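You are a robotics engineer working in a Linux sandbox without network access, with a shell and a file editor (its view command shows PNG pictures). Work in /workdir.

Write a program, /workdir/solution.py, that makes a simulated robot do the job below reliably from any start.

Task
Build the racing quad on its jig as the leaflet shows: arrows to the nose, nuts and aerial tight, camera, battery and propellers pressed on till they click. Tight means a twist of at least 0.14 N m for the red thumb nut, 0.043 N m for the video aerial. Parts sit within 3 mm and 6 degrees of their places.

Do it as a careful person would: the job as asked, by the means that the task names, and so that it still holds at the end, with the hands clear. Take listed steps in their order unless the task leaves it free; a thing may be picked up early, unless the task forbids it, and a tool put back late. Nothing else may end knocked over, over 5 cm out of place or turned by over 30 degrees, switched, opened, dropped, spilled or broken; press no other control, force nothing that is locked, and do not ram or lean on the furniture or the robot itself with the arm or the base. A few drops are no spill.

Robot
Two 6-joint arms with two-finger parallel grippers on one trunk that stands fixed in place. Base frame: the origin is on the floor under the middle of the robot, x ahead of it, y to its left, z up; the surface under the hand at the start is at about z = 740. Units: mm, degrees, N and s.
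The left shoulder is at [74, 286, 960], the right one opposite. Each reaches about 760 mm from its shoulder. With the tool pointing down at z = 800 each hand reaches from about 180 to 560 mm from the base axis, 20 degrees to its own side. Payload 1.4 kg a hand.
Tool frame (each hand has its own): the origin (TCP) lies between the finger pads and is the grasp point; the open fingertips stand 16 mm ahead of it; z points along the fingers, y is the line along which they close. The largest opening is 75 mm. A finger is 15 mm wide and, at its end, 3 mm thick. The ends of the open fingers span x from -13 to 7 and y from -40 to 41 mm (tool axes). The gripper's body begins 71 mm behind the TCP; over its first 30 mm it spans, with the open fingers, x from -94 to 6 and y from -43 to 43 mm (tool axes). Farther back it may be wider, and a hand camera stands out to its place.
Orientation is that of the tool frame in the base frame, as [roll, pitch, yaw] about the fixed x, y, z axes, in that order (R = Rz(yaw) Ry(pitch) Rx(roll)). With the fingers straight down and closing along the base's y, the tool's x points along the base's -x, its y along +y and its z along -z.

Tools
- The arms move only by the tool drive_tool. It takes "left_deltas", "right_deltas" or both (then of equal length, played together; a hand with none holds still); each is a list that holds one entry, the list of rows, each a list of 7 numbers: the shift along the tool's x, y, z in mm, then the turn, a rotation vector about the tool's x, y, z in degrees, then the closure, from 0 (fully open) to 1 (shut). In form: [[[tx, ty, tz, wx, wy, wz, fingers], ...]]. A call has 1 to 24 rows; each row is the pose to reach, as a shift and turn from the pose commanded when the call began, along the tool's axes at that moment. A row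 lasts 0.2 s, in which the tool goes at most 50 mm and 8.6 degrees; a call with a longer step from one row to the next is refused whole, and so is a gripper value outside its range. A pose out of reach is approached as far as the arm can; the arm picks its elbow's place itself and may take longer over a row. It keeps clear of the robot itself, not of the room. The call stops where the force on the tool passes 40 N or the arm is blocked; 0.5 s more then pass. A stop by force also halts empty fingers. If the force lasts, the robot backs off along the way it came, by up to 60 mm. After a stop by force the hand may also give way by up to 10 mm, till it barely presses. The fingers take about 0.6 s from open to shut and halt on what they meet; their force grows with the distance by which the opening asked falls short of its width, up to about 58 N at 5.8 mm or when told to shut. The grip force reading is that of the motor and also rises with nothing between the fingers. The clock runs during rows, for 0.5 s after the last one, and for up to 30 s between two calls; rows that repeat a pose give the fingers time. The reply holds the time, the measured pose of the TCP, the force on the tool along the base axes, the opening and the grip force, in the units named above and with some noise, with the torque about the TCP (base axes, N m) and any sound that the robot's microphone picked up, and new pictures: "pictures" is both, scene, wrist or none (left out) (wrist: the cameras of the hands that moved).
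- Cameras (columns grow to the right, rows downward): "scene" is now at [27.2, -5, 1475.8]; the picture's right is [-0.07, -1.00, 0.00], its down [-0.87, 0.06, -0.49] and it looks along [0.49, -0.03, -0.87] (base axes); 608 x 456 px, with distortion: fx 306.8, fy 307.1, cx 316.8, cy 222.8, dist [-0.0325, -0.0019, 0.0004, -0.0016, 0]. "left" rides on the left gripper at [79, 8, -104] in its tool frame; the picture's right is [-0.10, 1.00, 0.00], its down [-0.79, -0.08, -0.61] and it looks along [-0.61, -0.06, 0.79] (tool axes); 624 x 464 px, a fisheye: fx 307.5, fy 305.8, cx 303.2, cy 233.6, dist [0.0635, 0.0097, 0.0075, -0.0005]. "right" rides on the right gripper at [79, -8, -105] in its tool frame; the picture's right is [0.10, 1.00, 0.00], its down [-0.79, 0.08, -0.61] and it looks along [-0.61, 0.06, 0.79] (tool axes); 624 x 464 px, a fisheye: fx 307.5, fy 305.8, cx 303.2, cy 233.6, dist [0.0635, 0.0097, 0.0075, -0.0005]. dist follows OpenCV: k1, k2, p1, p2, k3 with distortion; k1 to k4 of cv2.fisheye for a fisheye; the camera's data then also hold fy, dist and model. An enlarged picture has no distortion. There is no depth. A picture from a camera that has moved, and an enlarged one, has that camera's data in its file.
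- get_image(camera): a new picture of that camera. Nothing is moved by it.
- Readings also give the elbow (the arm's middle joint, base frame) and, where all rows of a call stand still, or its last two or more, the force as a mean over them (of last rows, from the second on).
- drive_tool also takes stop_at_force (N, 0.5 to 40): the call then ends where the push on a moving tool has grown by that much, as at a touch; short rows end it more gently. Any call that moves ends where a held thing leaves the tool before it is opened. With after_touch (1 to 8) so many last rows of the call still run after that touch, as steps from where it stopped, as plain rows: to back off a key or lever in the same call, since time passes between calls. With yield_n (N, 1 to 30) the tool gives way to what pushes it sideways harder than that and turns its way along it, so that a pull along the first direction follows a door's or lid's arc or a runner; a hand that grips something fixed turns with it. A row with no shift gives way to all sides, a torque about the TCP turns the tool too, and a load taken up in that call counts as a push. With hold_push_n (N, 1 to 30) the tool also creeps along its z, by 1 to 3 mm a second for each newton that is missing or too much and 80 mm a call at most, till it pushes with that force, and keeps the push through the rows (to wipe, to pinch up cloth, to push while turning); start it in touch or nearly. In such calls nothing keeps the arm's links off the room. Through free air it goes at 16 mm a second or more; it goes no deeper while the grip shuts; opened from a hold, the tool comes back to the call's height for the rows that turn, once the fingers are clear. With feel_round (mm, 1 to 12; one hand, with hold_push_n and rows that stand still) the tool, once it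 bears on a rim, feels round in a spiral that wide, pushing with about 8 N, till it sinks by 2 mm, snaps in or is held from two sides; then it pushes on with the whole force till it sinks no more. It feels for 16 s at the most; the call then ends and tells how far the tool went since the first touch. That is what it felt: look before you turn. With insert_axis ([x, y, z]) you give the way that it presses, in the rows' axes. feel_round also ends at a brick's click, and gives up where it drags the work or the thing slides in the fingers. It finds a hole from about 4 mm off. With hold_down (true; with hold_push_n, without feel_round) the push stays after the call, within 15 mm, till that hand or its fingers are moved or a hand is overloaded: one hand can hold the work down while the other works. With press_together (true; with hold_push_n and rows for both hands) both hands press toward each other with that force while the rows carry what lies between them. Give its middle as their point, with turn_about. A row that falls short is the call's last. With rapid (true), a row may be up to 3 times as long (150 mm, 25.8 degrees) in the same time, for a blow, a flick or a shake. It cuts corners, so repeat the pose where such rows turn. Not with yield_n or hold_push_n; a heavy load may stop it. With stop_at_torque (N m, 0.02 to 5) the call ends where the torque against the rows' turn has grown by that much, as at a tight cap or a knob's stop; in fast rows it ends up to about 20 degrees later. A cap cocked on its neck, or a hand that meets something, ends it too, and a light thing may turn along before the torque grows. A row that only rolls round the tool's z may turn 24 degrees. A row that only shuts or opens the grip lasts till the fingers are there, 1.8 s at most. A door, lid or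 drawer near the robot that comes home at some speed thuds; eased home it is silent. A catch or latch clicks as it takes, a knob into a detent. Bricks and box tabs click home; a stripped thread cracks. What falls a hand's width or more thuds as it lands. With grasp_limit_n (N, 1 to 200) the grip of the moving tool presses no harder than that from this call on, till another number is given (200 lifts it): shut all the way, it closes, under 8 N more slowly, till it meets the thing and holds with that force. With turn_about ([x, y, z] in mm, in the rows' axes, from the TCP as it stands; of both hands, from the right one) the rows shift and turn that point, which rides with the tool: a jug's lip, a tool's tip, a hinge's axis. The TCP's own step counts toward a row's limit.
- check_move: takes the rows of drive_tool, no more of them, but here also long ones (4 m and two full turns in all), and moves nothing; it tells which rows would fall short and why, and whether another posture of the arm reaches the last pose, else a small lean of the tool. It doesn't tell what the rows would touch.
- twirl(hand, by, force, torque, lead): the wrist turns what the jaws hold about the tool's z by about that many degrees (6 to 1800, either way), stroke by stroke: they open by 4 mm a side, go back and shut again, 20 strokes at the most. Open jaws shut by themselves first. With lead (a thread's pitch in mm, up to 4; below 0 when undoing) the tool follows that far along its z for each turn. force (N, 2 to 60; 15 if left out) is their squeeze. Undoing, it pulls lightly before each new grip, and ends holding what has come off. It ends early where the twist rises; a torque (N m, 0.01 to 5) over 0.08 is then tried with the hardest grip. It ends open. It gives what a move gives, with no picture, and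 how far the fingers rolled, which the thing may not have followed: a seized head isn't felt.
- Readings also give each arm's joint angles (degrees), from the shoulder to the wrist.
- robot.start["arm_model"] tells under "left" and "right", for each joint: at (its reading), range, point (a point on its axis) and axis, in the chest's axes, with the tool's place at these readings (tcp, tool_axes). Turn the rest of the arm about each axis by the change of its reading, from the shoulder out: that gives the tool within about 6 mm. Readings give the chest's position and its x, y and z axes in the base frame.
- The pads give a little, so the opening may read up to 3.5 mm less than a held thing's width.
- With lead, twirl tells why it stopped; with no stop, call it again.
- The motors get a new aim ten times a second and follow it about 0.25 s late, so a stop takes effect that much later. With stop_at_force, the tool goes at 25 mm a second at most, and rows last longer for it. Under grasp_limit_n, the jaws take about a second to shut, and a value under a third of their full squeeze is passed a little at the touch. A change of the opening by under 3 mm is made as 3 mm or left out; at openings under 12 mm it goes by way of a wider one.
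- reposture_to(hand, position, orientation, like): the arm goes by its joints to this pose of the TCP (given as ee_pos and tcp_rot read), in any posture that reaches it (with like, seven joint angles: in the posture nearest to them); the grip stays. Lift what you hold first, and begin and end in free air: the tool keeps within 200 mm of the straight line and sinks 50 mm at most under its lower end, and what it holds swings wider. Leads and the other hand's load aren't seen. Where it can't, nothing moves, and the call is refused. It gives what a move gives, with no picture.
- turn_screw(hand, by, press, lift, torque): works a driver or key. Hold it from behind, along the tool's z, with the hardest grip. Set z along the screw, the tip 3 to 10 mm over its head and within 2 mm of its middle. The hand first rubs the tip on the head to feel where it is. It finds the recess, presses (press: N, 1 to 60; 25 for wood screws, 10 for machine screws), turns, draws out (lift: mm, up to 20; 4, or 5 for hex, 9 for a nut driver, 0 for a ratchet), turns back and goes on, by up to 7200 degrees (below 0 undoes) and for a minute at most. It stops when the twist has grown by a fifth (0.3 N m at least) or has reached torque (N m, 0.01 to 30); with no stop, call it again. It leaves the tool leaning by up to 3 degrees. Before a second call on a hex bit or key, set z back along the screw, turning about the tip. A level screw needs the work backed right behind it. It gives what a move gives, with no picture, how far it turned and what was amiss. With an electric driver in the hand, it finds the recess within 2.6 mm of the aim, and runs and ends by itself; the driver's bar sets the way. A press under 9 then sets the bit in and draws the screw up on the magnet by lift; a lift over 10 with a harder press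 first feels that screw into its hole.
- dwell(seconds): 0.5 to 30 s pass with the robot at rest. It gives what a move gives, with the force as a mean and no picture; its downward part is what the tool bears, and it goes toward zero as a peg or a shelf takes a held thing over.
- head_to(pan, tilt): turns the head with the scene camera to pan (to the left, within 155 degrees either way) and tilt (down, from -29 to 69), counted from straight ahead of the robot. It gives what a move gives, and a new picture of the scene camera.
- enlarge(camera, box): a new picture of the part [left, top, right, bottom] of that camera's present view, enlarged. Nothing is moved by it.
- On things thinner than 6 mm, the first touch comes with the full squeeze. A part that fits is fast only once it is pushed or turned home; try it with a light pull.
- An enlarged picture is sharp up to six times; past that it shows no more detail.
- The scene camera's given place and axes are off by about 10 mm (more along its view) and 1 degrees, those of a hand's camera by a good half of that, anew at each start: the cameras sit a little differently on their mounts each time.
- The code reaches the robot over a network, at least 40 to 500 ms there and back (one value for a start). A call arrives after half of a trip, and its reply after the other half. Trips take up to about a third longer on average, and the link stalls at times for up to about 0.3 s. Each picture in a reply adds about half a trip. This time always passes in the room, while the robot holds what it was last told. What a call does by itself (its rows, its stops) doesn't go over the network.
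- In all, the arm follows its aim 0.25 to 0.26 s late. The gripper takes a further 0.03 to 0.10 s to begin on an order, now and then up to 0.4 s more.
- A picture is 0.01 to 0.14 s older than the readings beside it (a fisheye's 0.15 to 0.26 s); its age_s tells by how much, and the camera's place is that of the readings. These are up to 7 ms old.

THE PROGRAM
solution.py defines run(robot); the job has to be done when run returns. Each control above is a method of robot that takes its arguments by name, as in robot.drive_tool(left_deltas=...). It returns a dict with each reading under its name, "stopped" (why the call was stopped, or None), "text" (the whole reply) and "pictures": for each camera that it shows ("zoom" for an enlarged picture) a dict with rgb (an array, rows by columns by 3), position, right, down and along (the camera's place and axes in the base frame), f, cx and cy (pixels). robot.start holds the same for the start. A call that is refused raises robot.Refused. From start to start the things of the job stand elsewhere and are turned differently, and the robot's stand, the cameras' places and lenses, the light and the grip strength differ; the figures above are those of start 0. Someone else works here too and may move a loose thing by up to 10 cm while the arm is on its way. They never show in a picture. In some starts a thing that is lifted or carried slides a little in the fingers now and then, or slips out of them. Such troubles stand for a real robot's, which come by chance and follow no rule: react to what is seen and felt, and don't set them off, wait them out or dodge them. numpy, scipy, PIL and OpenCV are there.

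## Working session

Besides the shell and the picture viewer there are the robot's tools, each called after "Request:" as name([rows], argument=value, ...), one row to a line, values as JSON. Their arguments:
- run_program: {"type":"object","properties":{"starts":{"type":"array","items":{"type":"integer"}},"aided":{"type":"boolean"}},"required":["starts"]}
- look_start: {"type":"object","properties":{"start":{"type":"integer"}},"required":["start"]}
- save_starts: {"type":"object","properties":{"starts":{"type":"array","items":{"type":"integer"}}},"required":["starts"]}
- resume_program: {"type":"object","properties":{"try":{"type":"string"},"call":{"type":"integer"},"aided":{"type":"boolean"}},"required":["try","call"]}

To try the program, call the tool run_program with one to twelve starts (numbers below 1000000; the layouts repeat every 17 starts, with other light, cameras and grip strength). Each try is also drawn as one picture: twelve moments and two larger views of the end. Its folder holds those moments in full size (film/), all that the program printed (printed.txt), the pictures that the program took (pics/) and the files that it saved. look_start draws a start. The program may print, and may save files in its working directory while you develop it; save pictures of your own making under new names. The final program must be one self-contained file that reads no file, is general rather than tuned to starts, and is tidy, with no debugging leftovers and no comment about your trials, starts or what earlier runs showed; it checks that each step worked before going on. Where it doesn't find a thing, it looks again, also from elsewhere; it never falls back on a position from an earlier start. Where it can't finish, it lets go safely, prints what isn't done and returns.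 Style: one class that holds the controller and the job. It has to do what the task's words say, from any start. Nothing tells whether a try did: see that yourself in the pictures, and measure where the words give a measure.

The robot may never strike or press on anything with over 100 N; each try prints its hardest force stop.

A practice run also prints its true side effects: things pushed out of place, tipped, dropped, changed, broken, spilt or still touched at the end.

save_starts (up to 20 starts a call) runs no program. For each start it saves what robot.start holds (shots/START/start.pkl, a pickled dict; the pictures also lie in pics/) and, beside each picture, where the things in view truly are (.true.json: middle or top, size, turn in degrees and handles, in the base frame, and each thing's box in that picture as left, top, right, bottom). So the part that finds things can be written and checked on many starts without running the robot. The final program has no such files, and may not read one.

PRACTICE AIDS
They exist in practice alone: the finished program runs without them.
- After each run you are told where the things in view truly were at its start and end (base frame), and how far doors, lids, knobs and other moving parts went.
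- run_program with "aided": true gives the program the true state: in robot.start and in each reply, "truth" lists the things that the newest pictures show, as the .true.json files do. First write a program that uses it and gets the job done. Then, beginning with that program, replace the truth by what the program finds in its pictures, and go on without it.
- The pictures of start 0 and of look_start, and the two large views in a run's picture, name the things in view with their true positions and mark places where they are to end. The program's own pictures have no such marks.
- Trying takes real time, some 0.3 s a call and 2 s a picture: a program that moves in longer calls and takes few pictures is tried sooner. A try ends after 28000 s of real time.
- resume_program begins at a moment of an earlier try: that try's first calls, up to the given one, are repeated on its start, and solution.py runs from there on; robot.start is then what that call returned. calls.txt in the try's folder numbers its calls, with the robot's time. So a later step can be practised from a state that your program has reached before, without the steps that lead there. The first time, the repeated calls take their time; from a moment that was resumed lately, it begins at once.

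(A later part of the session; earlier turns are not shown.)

View /workdir/start0/pics/000_scene.png

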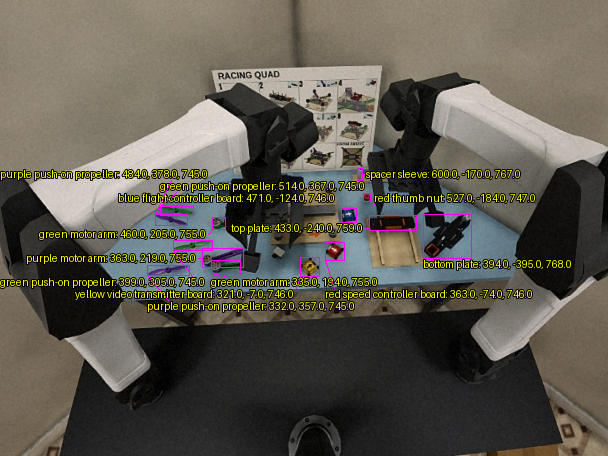

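```bash
cd /workdir; ls v runs/005_start9/pics runs/006_start10/pics runs/004_start0/pics; cat mont.py dev/e1.py dev/e2.py; cat shots/0/pics/000_scene.true.json | head -c 2500
```

```text
runs/004_start0/pics:
000_left.json
000_left.png
000_right.json
000_right.png
000_scene.json
000_scene.png
002_scene.json
002_scene.png
003_zoom.json
003_zoom.png
004_zoom.json
004_zoom.png
005_zoom.json
005_zoom.png
006_zoom.json
006_zoom.png

runs/005_start9/pics:
000_left.json
000_left.png
000_right.json
000_right.png
000_scene.json
000_scene.png
004_scene.json
004_scene.png
005_zoom.json
005_zoom.png
006_zoom.json
006_zoom.png
007_zoom.json
007_zoom.png
008_zoom.json
008_zoom.png
009_zoom.json
009_zoom.png
010_zoom.json
010_zoom.png
014_right.json
014_right.png
015_zoom.json
015_zoom.png
019_right.json
019_right.png
020_zoom.json
020_zoom.png
024_right.json
024_right.png
025_zoom.json
025_zoom.png
028_right.json
028_right.png
030_zoom.json
030_zoom.png
033_right.json
033_right.png
035_zoom.json
035_zoom.png
038_right.json
038_right.png
040_zoom.json
040_zoom.png
043_right.json
043_right.png
045_zoom.json
045_zoom.png
048_right.json
048_right.png
050_zoom.json
050_zoom.png
053_right.json
053_right.png
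054_zoom.json
054_zoom.png
058_right.json
058_right.png
059_zoom.json
059_zoom.png
063_right.json
063_right.png
064_zoom.json
064_zoom.png
068_right.json
068_right.png
069_zoom.json
069_zoom.png
073_right.json
073_right.png
074_zoom.json
074_zoom.png
081_left.json
081_left.png
082_zoom.json
082_zoom.png
086_left.json
086_left.png
087_zoom.json
087_zoom.png
090_left.json
090_left.png
092_zoom.json
092_zoom.png
095_left.json
095_left.png
096_zoom.json
096_zoom.png
100_left.json
100_left.png
101_zoom.json
101_zoom.png
105_left.json
105_left.png
106_zoom.json
106_zoom.png
109_left.json
109_left.png
111_zoom.json
111_zoom.png
114_left.json
114_left.png
115_zoom.json
115_zoom.png
119_left.json
119_left.png
120_zoom.json
120_zoom.png
124_left.json
124_left.png
125_zoom.json
125_zoom.png
128_left.json
128_left.png
129_zoom.json
129_zoom.png

runs/006_start10/pics:
000_left.json
000_left.png
000_right.json
000_right.png
000_scene.json
000_scene.png
006_scene.json
006_scene.png
008_scene.json
008_scene.png
009_left.json
009_left.png
010_zoom.json
010_zoom.png
012_scene.json
012_scene.png
013_left.json
013_left.png
014_zoom.json
014_zoom.png
015_zoom.json
015_zoom.png
017_scene.json
017_scene.png
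018_left.json
018_left.png
019_zoom.json
019_zoom.png
022_scene.json
022_scene.png
023_left.json
023_left.png
024_zoom.json
024_zoom.png
026_scene.json
026_scene.png
027_left.json
027_left.png
028_zoom.json
028_zoom.png
029_zoom.json
029_zoom.png
033_left.json
033_left.png
039_left.json
039_left.png
040_left.json
040_left.png
041_left.json
041_left.png
042_left.json
042_left.png
043_left.json
043_left.png
044_left.json
044_left.png
046_left.json
046_left.png
047_left.json
047_left.png
048_left.json
048_left.png
049_left.json
049_left.png
050_left.json
050_left.png
051_left.json
051_left.png
053_left.json
053_left.png
054_left.json
054_left.png
055_left.json
055_left.png
056_left.json
056_left.png
057_left.json
057_left.png
058_left.json
058_left.png
060_left.json
060_left.png
061_left.json
061_left.png
062_left.json
062_left.png
063_left.json
063_left.png
064_left.json
064_left.png
065_left.json
065_left.png
067_left.json
067_left.png
068_left.json
068_left.png
069_left.json
069_left.png
070_left.json
070_left.png
071_left.json
071_left.png
072_left.json
072_left.png
074_left.json
074_left.png
075_left.json
075_left.png
076_left.json
076_left.png
077_left.json
077_left.png
078_left.json
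078_left.png
079_left.json
079_left.png
081_left.json
081_left.png
082_left.json
082_left.png
083_left.json
083_left.png

v:
a.png
b.png
c.png
d.png
import sys
from PIL import Image
def mont(out,files,cols=2,scale=1.0):
    ims=[Image.open(f).convert('RGB') for f in files]
    ims=[i.resize((int(i.width*scale),int(i.height*scale)),Image.LANCZOS) for i in ims]
    w=max(i.width for i in ims);h=max(i.height for i in ims)
    rows=(len(ims)+cols-1)//cols
    M=Image.new('RGB',(w*cols,h*rows))
    for k,i in enumerate(ims): M.paste(i,((k%cols)*w,(k//cols)*h))
    M.save(out)
if __name__=='__main__':
    mont(sys.argv[1],sys.argv[4:],int(sys.argv[2]),float(sys.argv[3]))
VIEWS=[ # hand, target, yaw, pitch, alpha, dist, zoom
('right',(242,-206,765),0,-10,25,210,1.7),('right',(242,-206,765),70,25,18,210,1.9),('right',(242,-206,765),0,30,16,200,1.8),
('right',(242,-266,765),-30,25,18,170,3.4),('right',(242,-140,765),60,25,18,170,3.4),
('right',(327,-205,760),0,-5,25,200,2.4),('right',(327,-205,760),60,25,18,200,2.6),
('right',(392,-265,746),0,0,25,180,4.5),('right',(392,-265,746),0,35,18,200,5),
('right',(265,-367,746),0,-10,25,170,5),('right',(265,-367,746),-30,30,18,190,5),
('right',(494,-215,775),0,25,18,220,3),
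('right',(379,35,750),50,5,25,240,1.6),
('left',(379,35,750),-30,0,25,240,1.6),('left',(379,35,750),-70,25,18,240,1.6),('left',(379,75,760),-30,30,16,180,5),
('left',(217,253,750),0,-10,25,170,2.6),('left',(306,203,750),0,35,16,190,3),('left',(306,203,750),-60,25,16,190,3),
('left',(247,113,745),-30,-10,25,170,2.6),('left',(367,386,745),0,35,16,190,3),
('left',(490,215,755),0,15,25,210,3.5),('left',(495,305,755),0,15,25,210,4),('left',(490,250,755),-30,35,16,230,3),
]
def vpose(cam,P,yaw,pitch,alpha,d):
    R=toolR(yaw,pitch);a=np.radians(alpha)
    X=app(cam,[0,-d*np.sin(a),d*np.cos(a)])
    return pose(np.array(P)-R@X,R)
def run(robot):
    s=Dev(robot)
    for h in SIDE: s.move(h,pose([150,560*SIDE[h],1000],DOWN),step=30)
    s.call('head_to',pan=4,tilt=60)
    for b in ([110,160,260,273],[240,160,390,273],[370,160,520,273],[110,250,260,363],[240,250,390,363],[370,250,520,363]):
        s.call('enlarge',camera='scene',box=b)
    last=None
    for h,P,yaw,pitch,alpha,d,z in VIEWS:
        if last and last!=h: s.move(last,pose(s.cmd[last][:3,3]+[0,0,60],s.cmd[last][:3,:3]));s.move(last,pose([150,560*SIDE[last],950],DOWN),step=30)
        last=h
        T=vpose(s.cam[h],P,yaw,pitch,alpha,d)
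        s.move(h,pose(s.cmd[h][:3,3]+[0,0,30],s.cmd[h][:3,:3]))
        s.move(h,pose(T[:3,3]+[0,0,30],T[:3,:3]),step=30)
        r=s.move(h,T,step=15,hold=3,pictures='wrist')
        p=r['pictures'][h];uv=project(p,app(inv(campose(p)),P))
        w,hh=312/z,232/z;u=np.clip(uv[0],w,624-w);v=np.clip(uv[1],hh,464-hh)
        r2=s.call('enlarge',camera=h,box=[int(u-w),int(v-hh),int(u+w),int(v+hh)])
        E=inv(T)@read(r,h)
        print(len(s.log)-1,h,P,r['stopped'],(read(r,h)[:3,3]-T[:3,3]).round(1),Rot.from_matrix(E[:3,:3]).as_rotvec(degrees=True).round(1),r[h+'_wrist_force'],round(r['real'],1),round(r2['real'],1))
    s.save()
def run(robot):
    np.set_printoptions(precision=1,suppress=True,linewidth=200)
    s=Dev(robot)
    s.go('right',pose([290,-330,960],DOWN),step=30)
    s.go('left',pose([300,100,950],toolR(-45,30)),step=30)
    s.go('left',pose([300,20,950],toolR(-90,60)),step=30,it=2)
    s.call('head_to',pan=-10,tilt=60)
    for yaw,g,dz in ((0,0,0),(0,1,0),(-60,0,0),(100,0,0),(100,.7,0)):
        s.go('right',pose([300,-190 if yaw<50 else -230,880+dz],toolR(yaw,0)),g=g,it=2,hold=2,pictures='scene')
        r=s.call('get_image',camera='left');p=r['pictures']['left']
        uv=project(p,app(inv(campose(p)),read(s.r,'right')[:3,3]+[0,0,30]))
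        s.call('enlarge',camera='left',box=[int(uv[0]-90),int(max(0,uv[1]-90)),int(uv[0]+90),int(max(0,uv[1]-90))+180])
        print(len(s.log),extra(s.r),uv)
        if g: s.call('enlarge',camera='right',box=[223,150,383,310])
    s.go('right',pose([290,-330,960],DOWN),g=0,step=30)
    s.go('left',pose([350,100,930],toolR(-30,20)),step=30)
    h='left'
    T=pose([500,35,830],toolR(-30,20))
    s.go(h,T,step=20,hold=2,pictures='wrist')
    for i in range(4):
        print('err',read(s.r,h)[:3,3]-T[:3,3],Rot.from_matrix(read(s.r,h)[:3,:3]@T[:3,:3].T).as_rotvec(degrees=True));s.go(h,T)
    for ax in range(3):
        for d in (1,1,1,1,1,-1,-1,-1,-1,-1,-1,-1,-1):
            p0=read(s.r,h);v=np.zeros(3);v[ax]=d
            s.shift(h,v,**({'pictures':'wrist'} if 1 else {}))
            print(len(s.log)-1,v,read(s.r,h)[:3,3]-p0[:3,3],Rot.from_matrix(read(s.r,h)[:3,:3]@p0[:3,:3].T).as_rotvec(degrees=True).round(2).tolist(),s.r[h+'_wrist_force'],s.r['time'])
    s.go(h,pose([480,35,800],toolR(-30,20)),g=1,hold=3,it=2)
    def rep(t): print(t,read(s.r,h)[:3,3],s.r[h+'_wrist_force'],s.r[h+'_ft_torque'],s.r['time'],extra(s.r))
    rep('above')
    s.shift(h,[0,0,-50],n=16,stop_at_force=3);rep('touch3')
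    for i in range(6): s.shift(h,[0,0,-2],hold=2);rep('down2')
    for i in range(8): s.shift(h,[0,0,2],hold=2);rep('up2')
    s.shift(h,[0,0,10]);rep('up')
    ax=list(map(float,read(s.r,h)[:3,:3].T@[0,0,-1]))
    s.shift(h,[0,0,0],hold=10,hold_push_n=5,insert_axis=ax);rep('push5')
    s.shift(h,[0,0,0],hold=10,hold_push_n=15,insert_axis=ax);rep('push15')
    s.shift(h,[0,0,0],hold=2);rep('still')
    s.shift(h,[0,0,40],n=3);rep('up')
    rows=[[0,0,-20,0,0,0,1],[150,0,-20,0,0,0,1],[250,0,-20,0,0,0,1],[350,0,-20,0,0,0,1],[0,0,0,0,0,0,1],[-300,0,0,0,0,0,1]]
    r=s.call('check_move',left_deltas=[rows]);print(r)
    s.save()
{"time_s": 0.0, "things": [{"name": "bottom plate", "centre": [394.0, -395.0, 768.0], "size": [179.0, 62.0, 57.0], "yaw": 127.0, "tilt": 0, "foot_top_z": [740.0, 796.0], "box": [423, 214, 471, 258]}, {"name": "green motor arm", "centre": [335.0, 194.0, 755.0], "size": [104.0, 28.0, 30.0], "yaw": 94.0, "tilt": 0, "foot_top_z": [740.0, 770.0], "box": [211, 260, 240, 273]}, {"name": "green motor arm", "centre": [460.0, 205.0, 755.0], "size": [104.0, 28.0, 30.0], "yaw": 88.0, "tilt": 0, "foot_top_z": [740.0, 770.0], "box": [212, 217, 225, 229]}, {"name": "purple motor arm", "centre": [363.0, 219.0, 755.0], "size": [104.0, 28.0, 30.0], "yaw": 109.0, "tilt": 0, "foot_top_z": [740.0, 770.0], "box": [202, 248, 243, 267]}, {"name": "purple motor arm", "centre": [489.0, 178.0, 755.0], "size": [104.0, 28.0, 30.0], "yaw": 59.0, "tilt": 0, "foot_top_z": [740.0, 770.0]}, {"name": "red speed controller board", "centre": [363.0, -74.0, 746.0], "size": [38.0, 38.0, 12.0], "yaw": -130.0, "tilt": 0, "foot_top_z": [740.0, 752.0], "box": [325, 242, 344, 260]}, {"name": "blue flight controller board", "centre": [471.0, -124.0, 746.0], "size": [38.0, 38.0, 12.0], "yaw": -85.0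, "tilt": 0, "foot_top_z": [740.0, 752.0], "box": [341, 208, 356, 222]}, {"name": "yellow video transmitter board", "centre": [321.0, -7.0, 746.0], "size": [38.0, 38.0, 12.0], "yaw": -53.0, "tilt": 0, "foot_top_z": [740.0, 752.0], "box": [300, 257, 319, 276]}, {"name": "top plate", "centre": [433.0, -240.0, 759.0], "size": [126.0, 38.0, 11.0], "yaw": -90.0, "tilt": 0, "foot_top_z": [754.0, 765.0], "box": [369, 215, 416, 230]}, {"name": "spacer sleeve", "centre": [600.0, -170.0, 767.0], "size": [12.0, 12.0, 42.0], "yaw": -90.0, "tilt": 0, "foot_top_z": [746.0, 788.0], "box": [357, 168, 362, 180]}, {"name": "spacer sleeve", "centre": [600.0, -225.0, 767.0], "size": [12.0, 12.0, 42.0], "yaw": -90.0, "tilt": 0, "foot_top_z": [746.0, 788.0]}, {"name": "green push-on propeller", "centre": [514.0, 367.0, 745.0], "size": [102.0, 14.0, 10.0], "yaw": -105.0, "tilt": 0, "foot_top_z": [740.0, 750.0], "box": [160, 206, 193, 215]}, {"name": "green push-on propeller", "centre": [399.0, 305.0, 745.0], "size": [102.0, 14.0, 10.0], "yaw": -80.0, "tilt": 0, "foot_top_z": [740.0, 750.0], "box": [173, 240, 212, 250]}, {"name": "purple push-on propeller", "centre": [484.0, 378.0, 745.0], "size": [102.0, 14.0, 10.0], "yaw": -112.0, "tilt": 0, "foot_top_z": [740.0, 750.0], "box": [155, 214, 187, 225]}, {"name": "purple push-on prop
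```

```bash
cd /workdir; P=runs/005_start9/pics; python mont.py v/a.png 3 1.0 $P/015_zoom.png $P/020_zoom.png $P/025_zoom.png $P/030_zoom.png $P/035_zoom.png $P/040_zoom.png $P/045_zoom.png $P/050_zoom.png $P/054_zoom.png; python mont.py v/b.png 3 1.0 $P/059_zoom.png $P/064_zoom.png $P/069_zoom.png $P/074_zoom.png $P/082_zoom.png $P/087_zoom.png $P/092_zoom.png $P/096_zoom.png $P/101_zoom.png;  python mont.py v/c.png 3 1.0 $P/106_zoom.png $P/111_zoom.png $P/115_zoom.png $P/120_zoom.png $P/125_zoom.png $P/129_zoom.png
```

```text
(no output)
```

View /workdir/v/a.png

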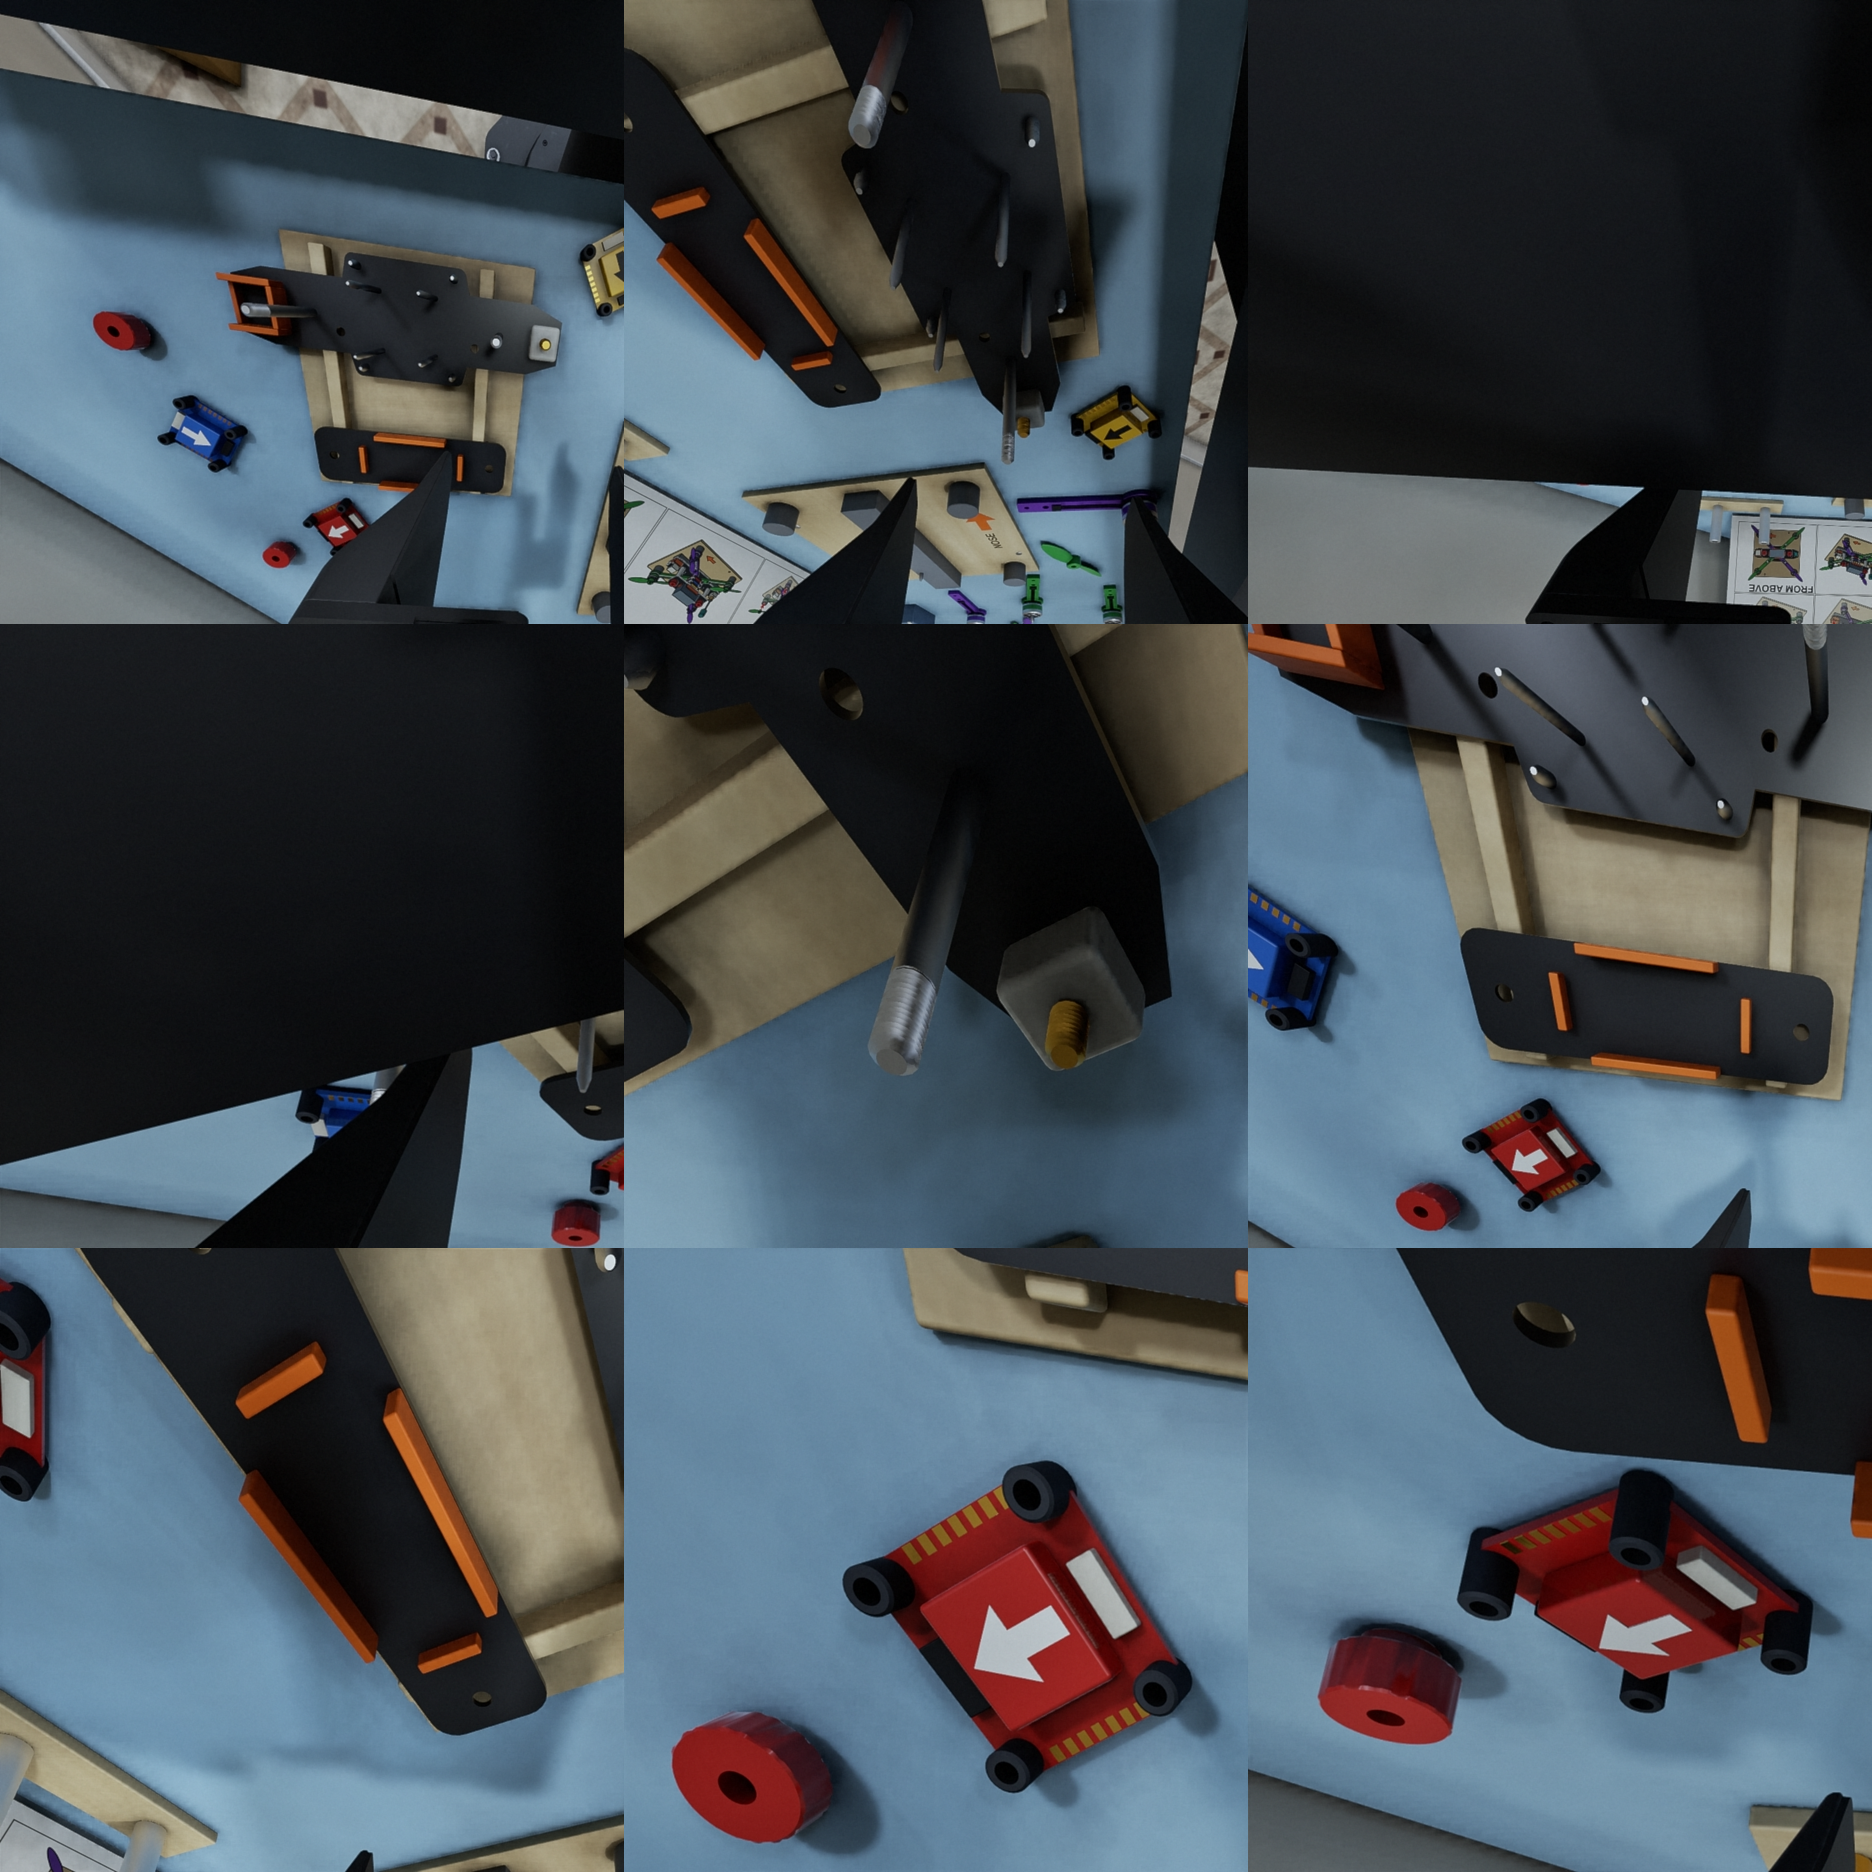

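View /workdir/v/b.png

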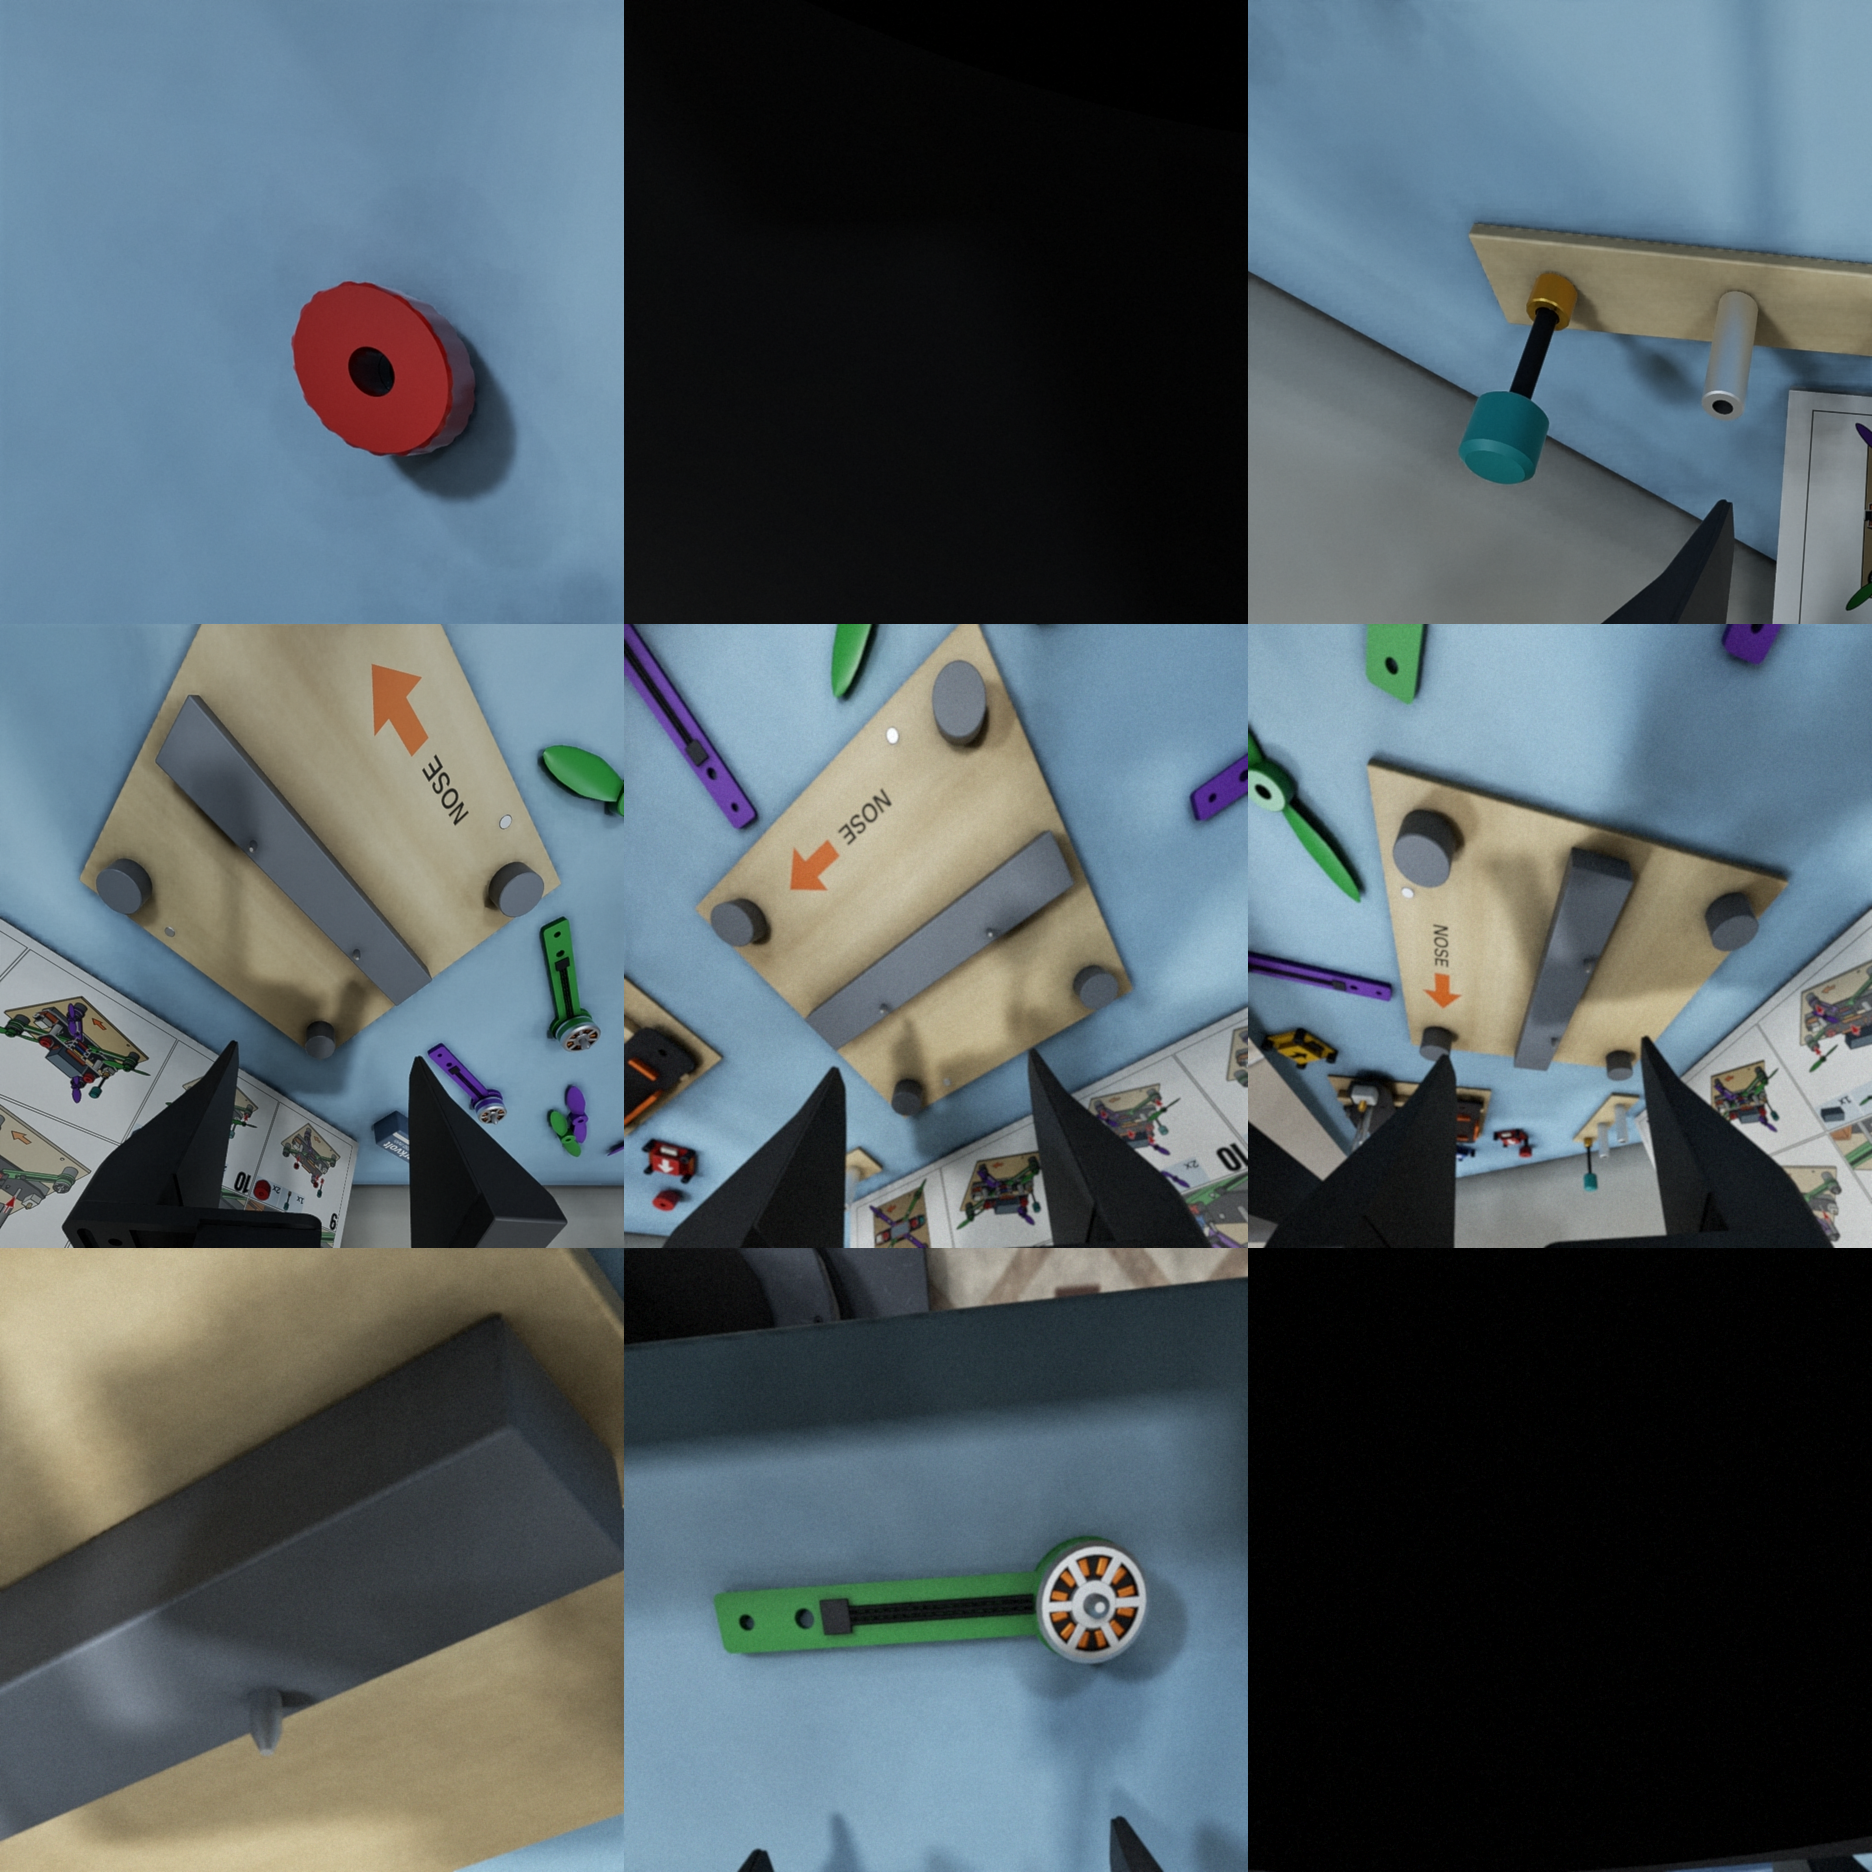

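View /workdir/v/c.png

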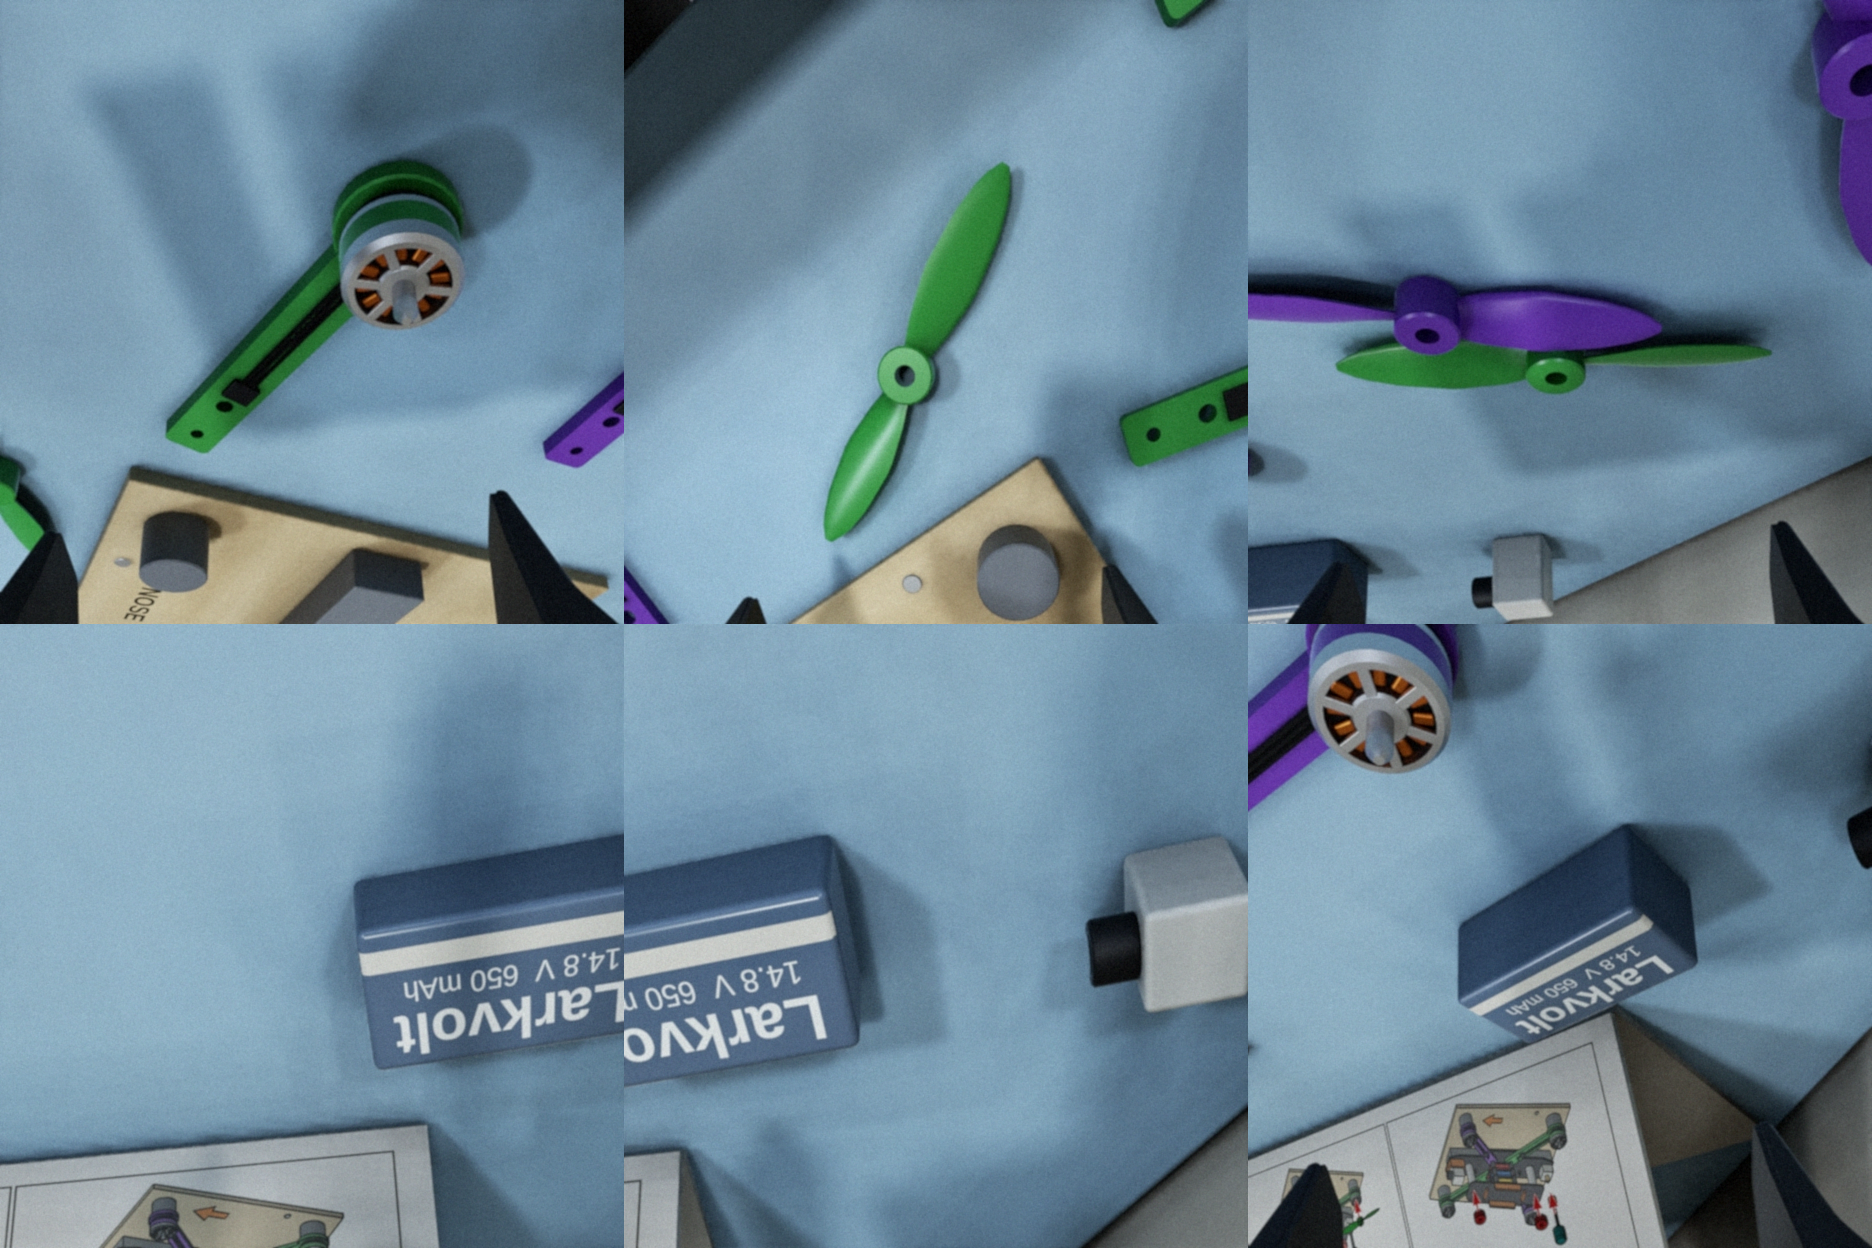

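```bash
cd /workdir; ls runs/003_start0/pics runs/002_start1/pics | head -60; python - <<'E'
import glob,json
for f in sorted(glob.glob('runs/003_start0/pics/*zoom.json')):
    d=json.load(open(f));print(f,d.get('f'),d.get('cx'),d.get('cy'))
E
```

```text
runs/002_start1/pics:
000_left.json
000_left.png
000_right.json
000_right.png
000_scene.json
000_scene.png

runs/003_start0/pics:
000_left.json
000_left.png
000_right.json
000_right.png
000_scene.json
000_scene.png
001_left.json
001_left.png
001_right.json
001_right.png
001_scene.json
001_scene.png
002_scene.json
002_scene.png
003_zoom.json
003_zoom.png
004_zoom.json
004_zoom.png
005_zoom.json
005_zoom.png
006_zoom.json
006_zoom.png
007_zoom.json
007_zoom.png
008_zoom.json
008_zoom.png
009_zoom.json
009_zoom.png
010_zoom.json
010_zoom.png
runs/003_start0/pics/003_zoom.json 878.9 337.4 408.9
runs/003_start0/pics/004_zoom.json 1836.6 615.9 740.6
runs/003_start0/pics/005_zoom.json 1832.3 72.9 740.0
runs/003_start0/pics/006_zoom.json 1849.7 617.3 440.9
runs/003_start0/pics/007_zoom.json 1849.7 71.8 440.9
runs/003_start0/pics/008_zoom.json 1224.4 754.9 56.5
runs/003_start0/pics/009_zoom.json 1236.7 269.8 56.1
runs/003_start0/pics/010_zoom.json 1216.6 -132.0 97.3
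```

```bash
cd /workdir; P=runs/003_start0/pics; python mont.py v/a.png 2 1.3 $P/004_zoom.png $P/005_zoom.png $P/006_zoom.png $P/007_zoom.png
```

```text
(no output)
```

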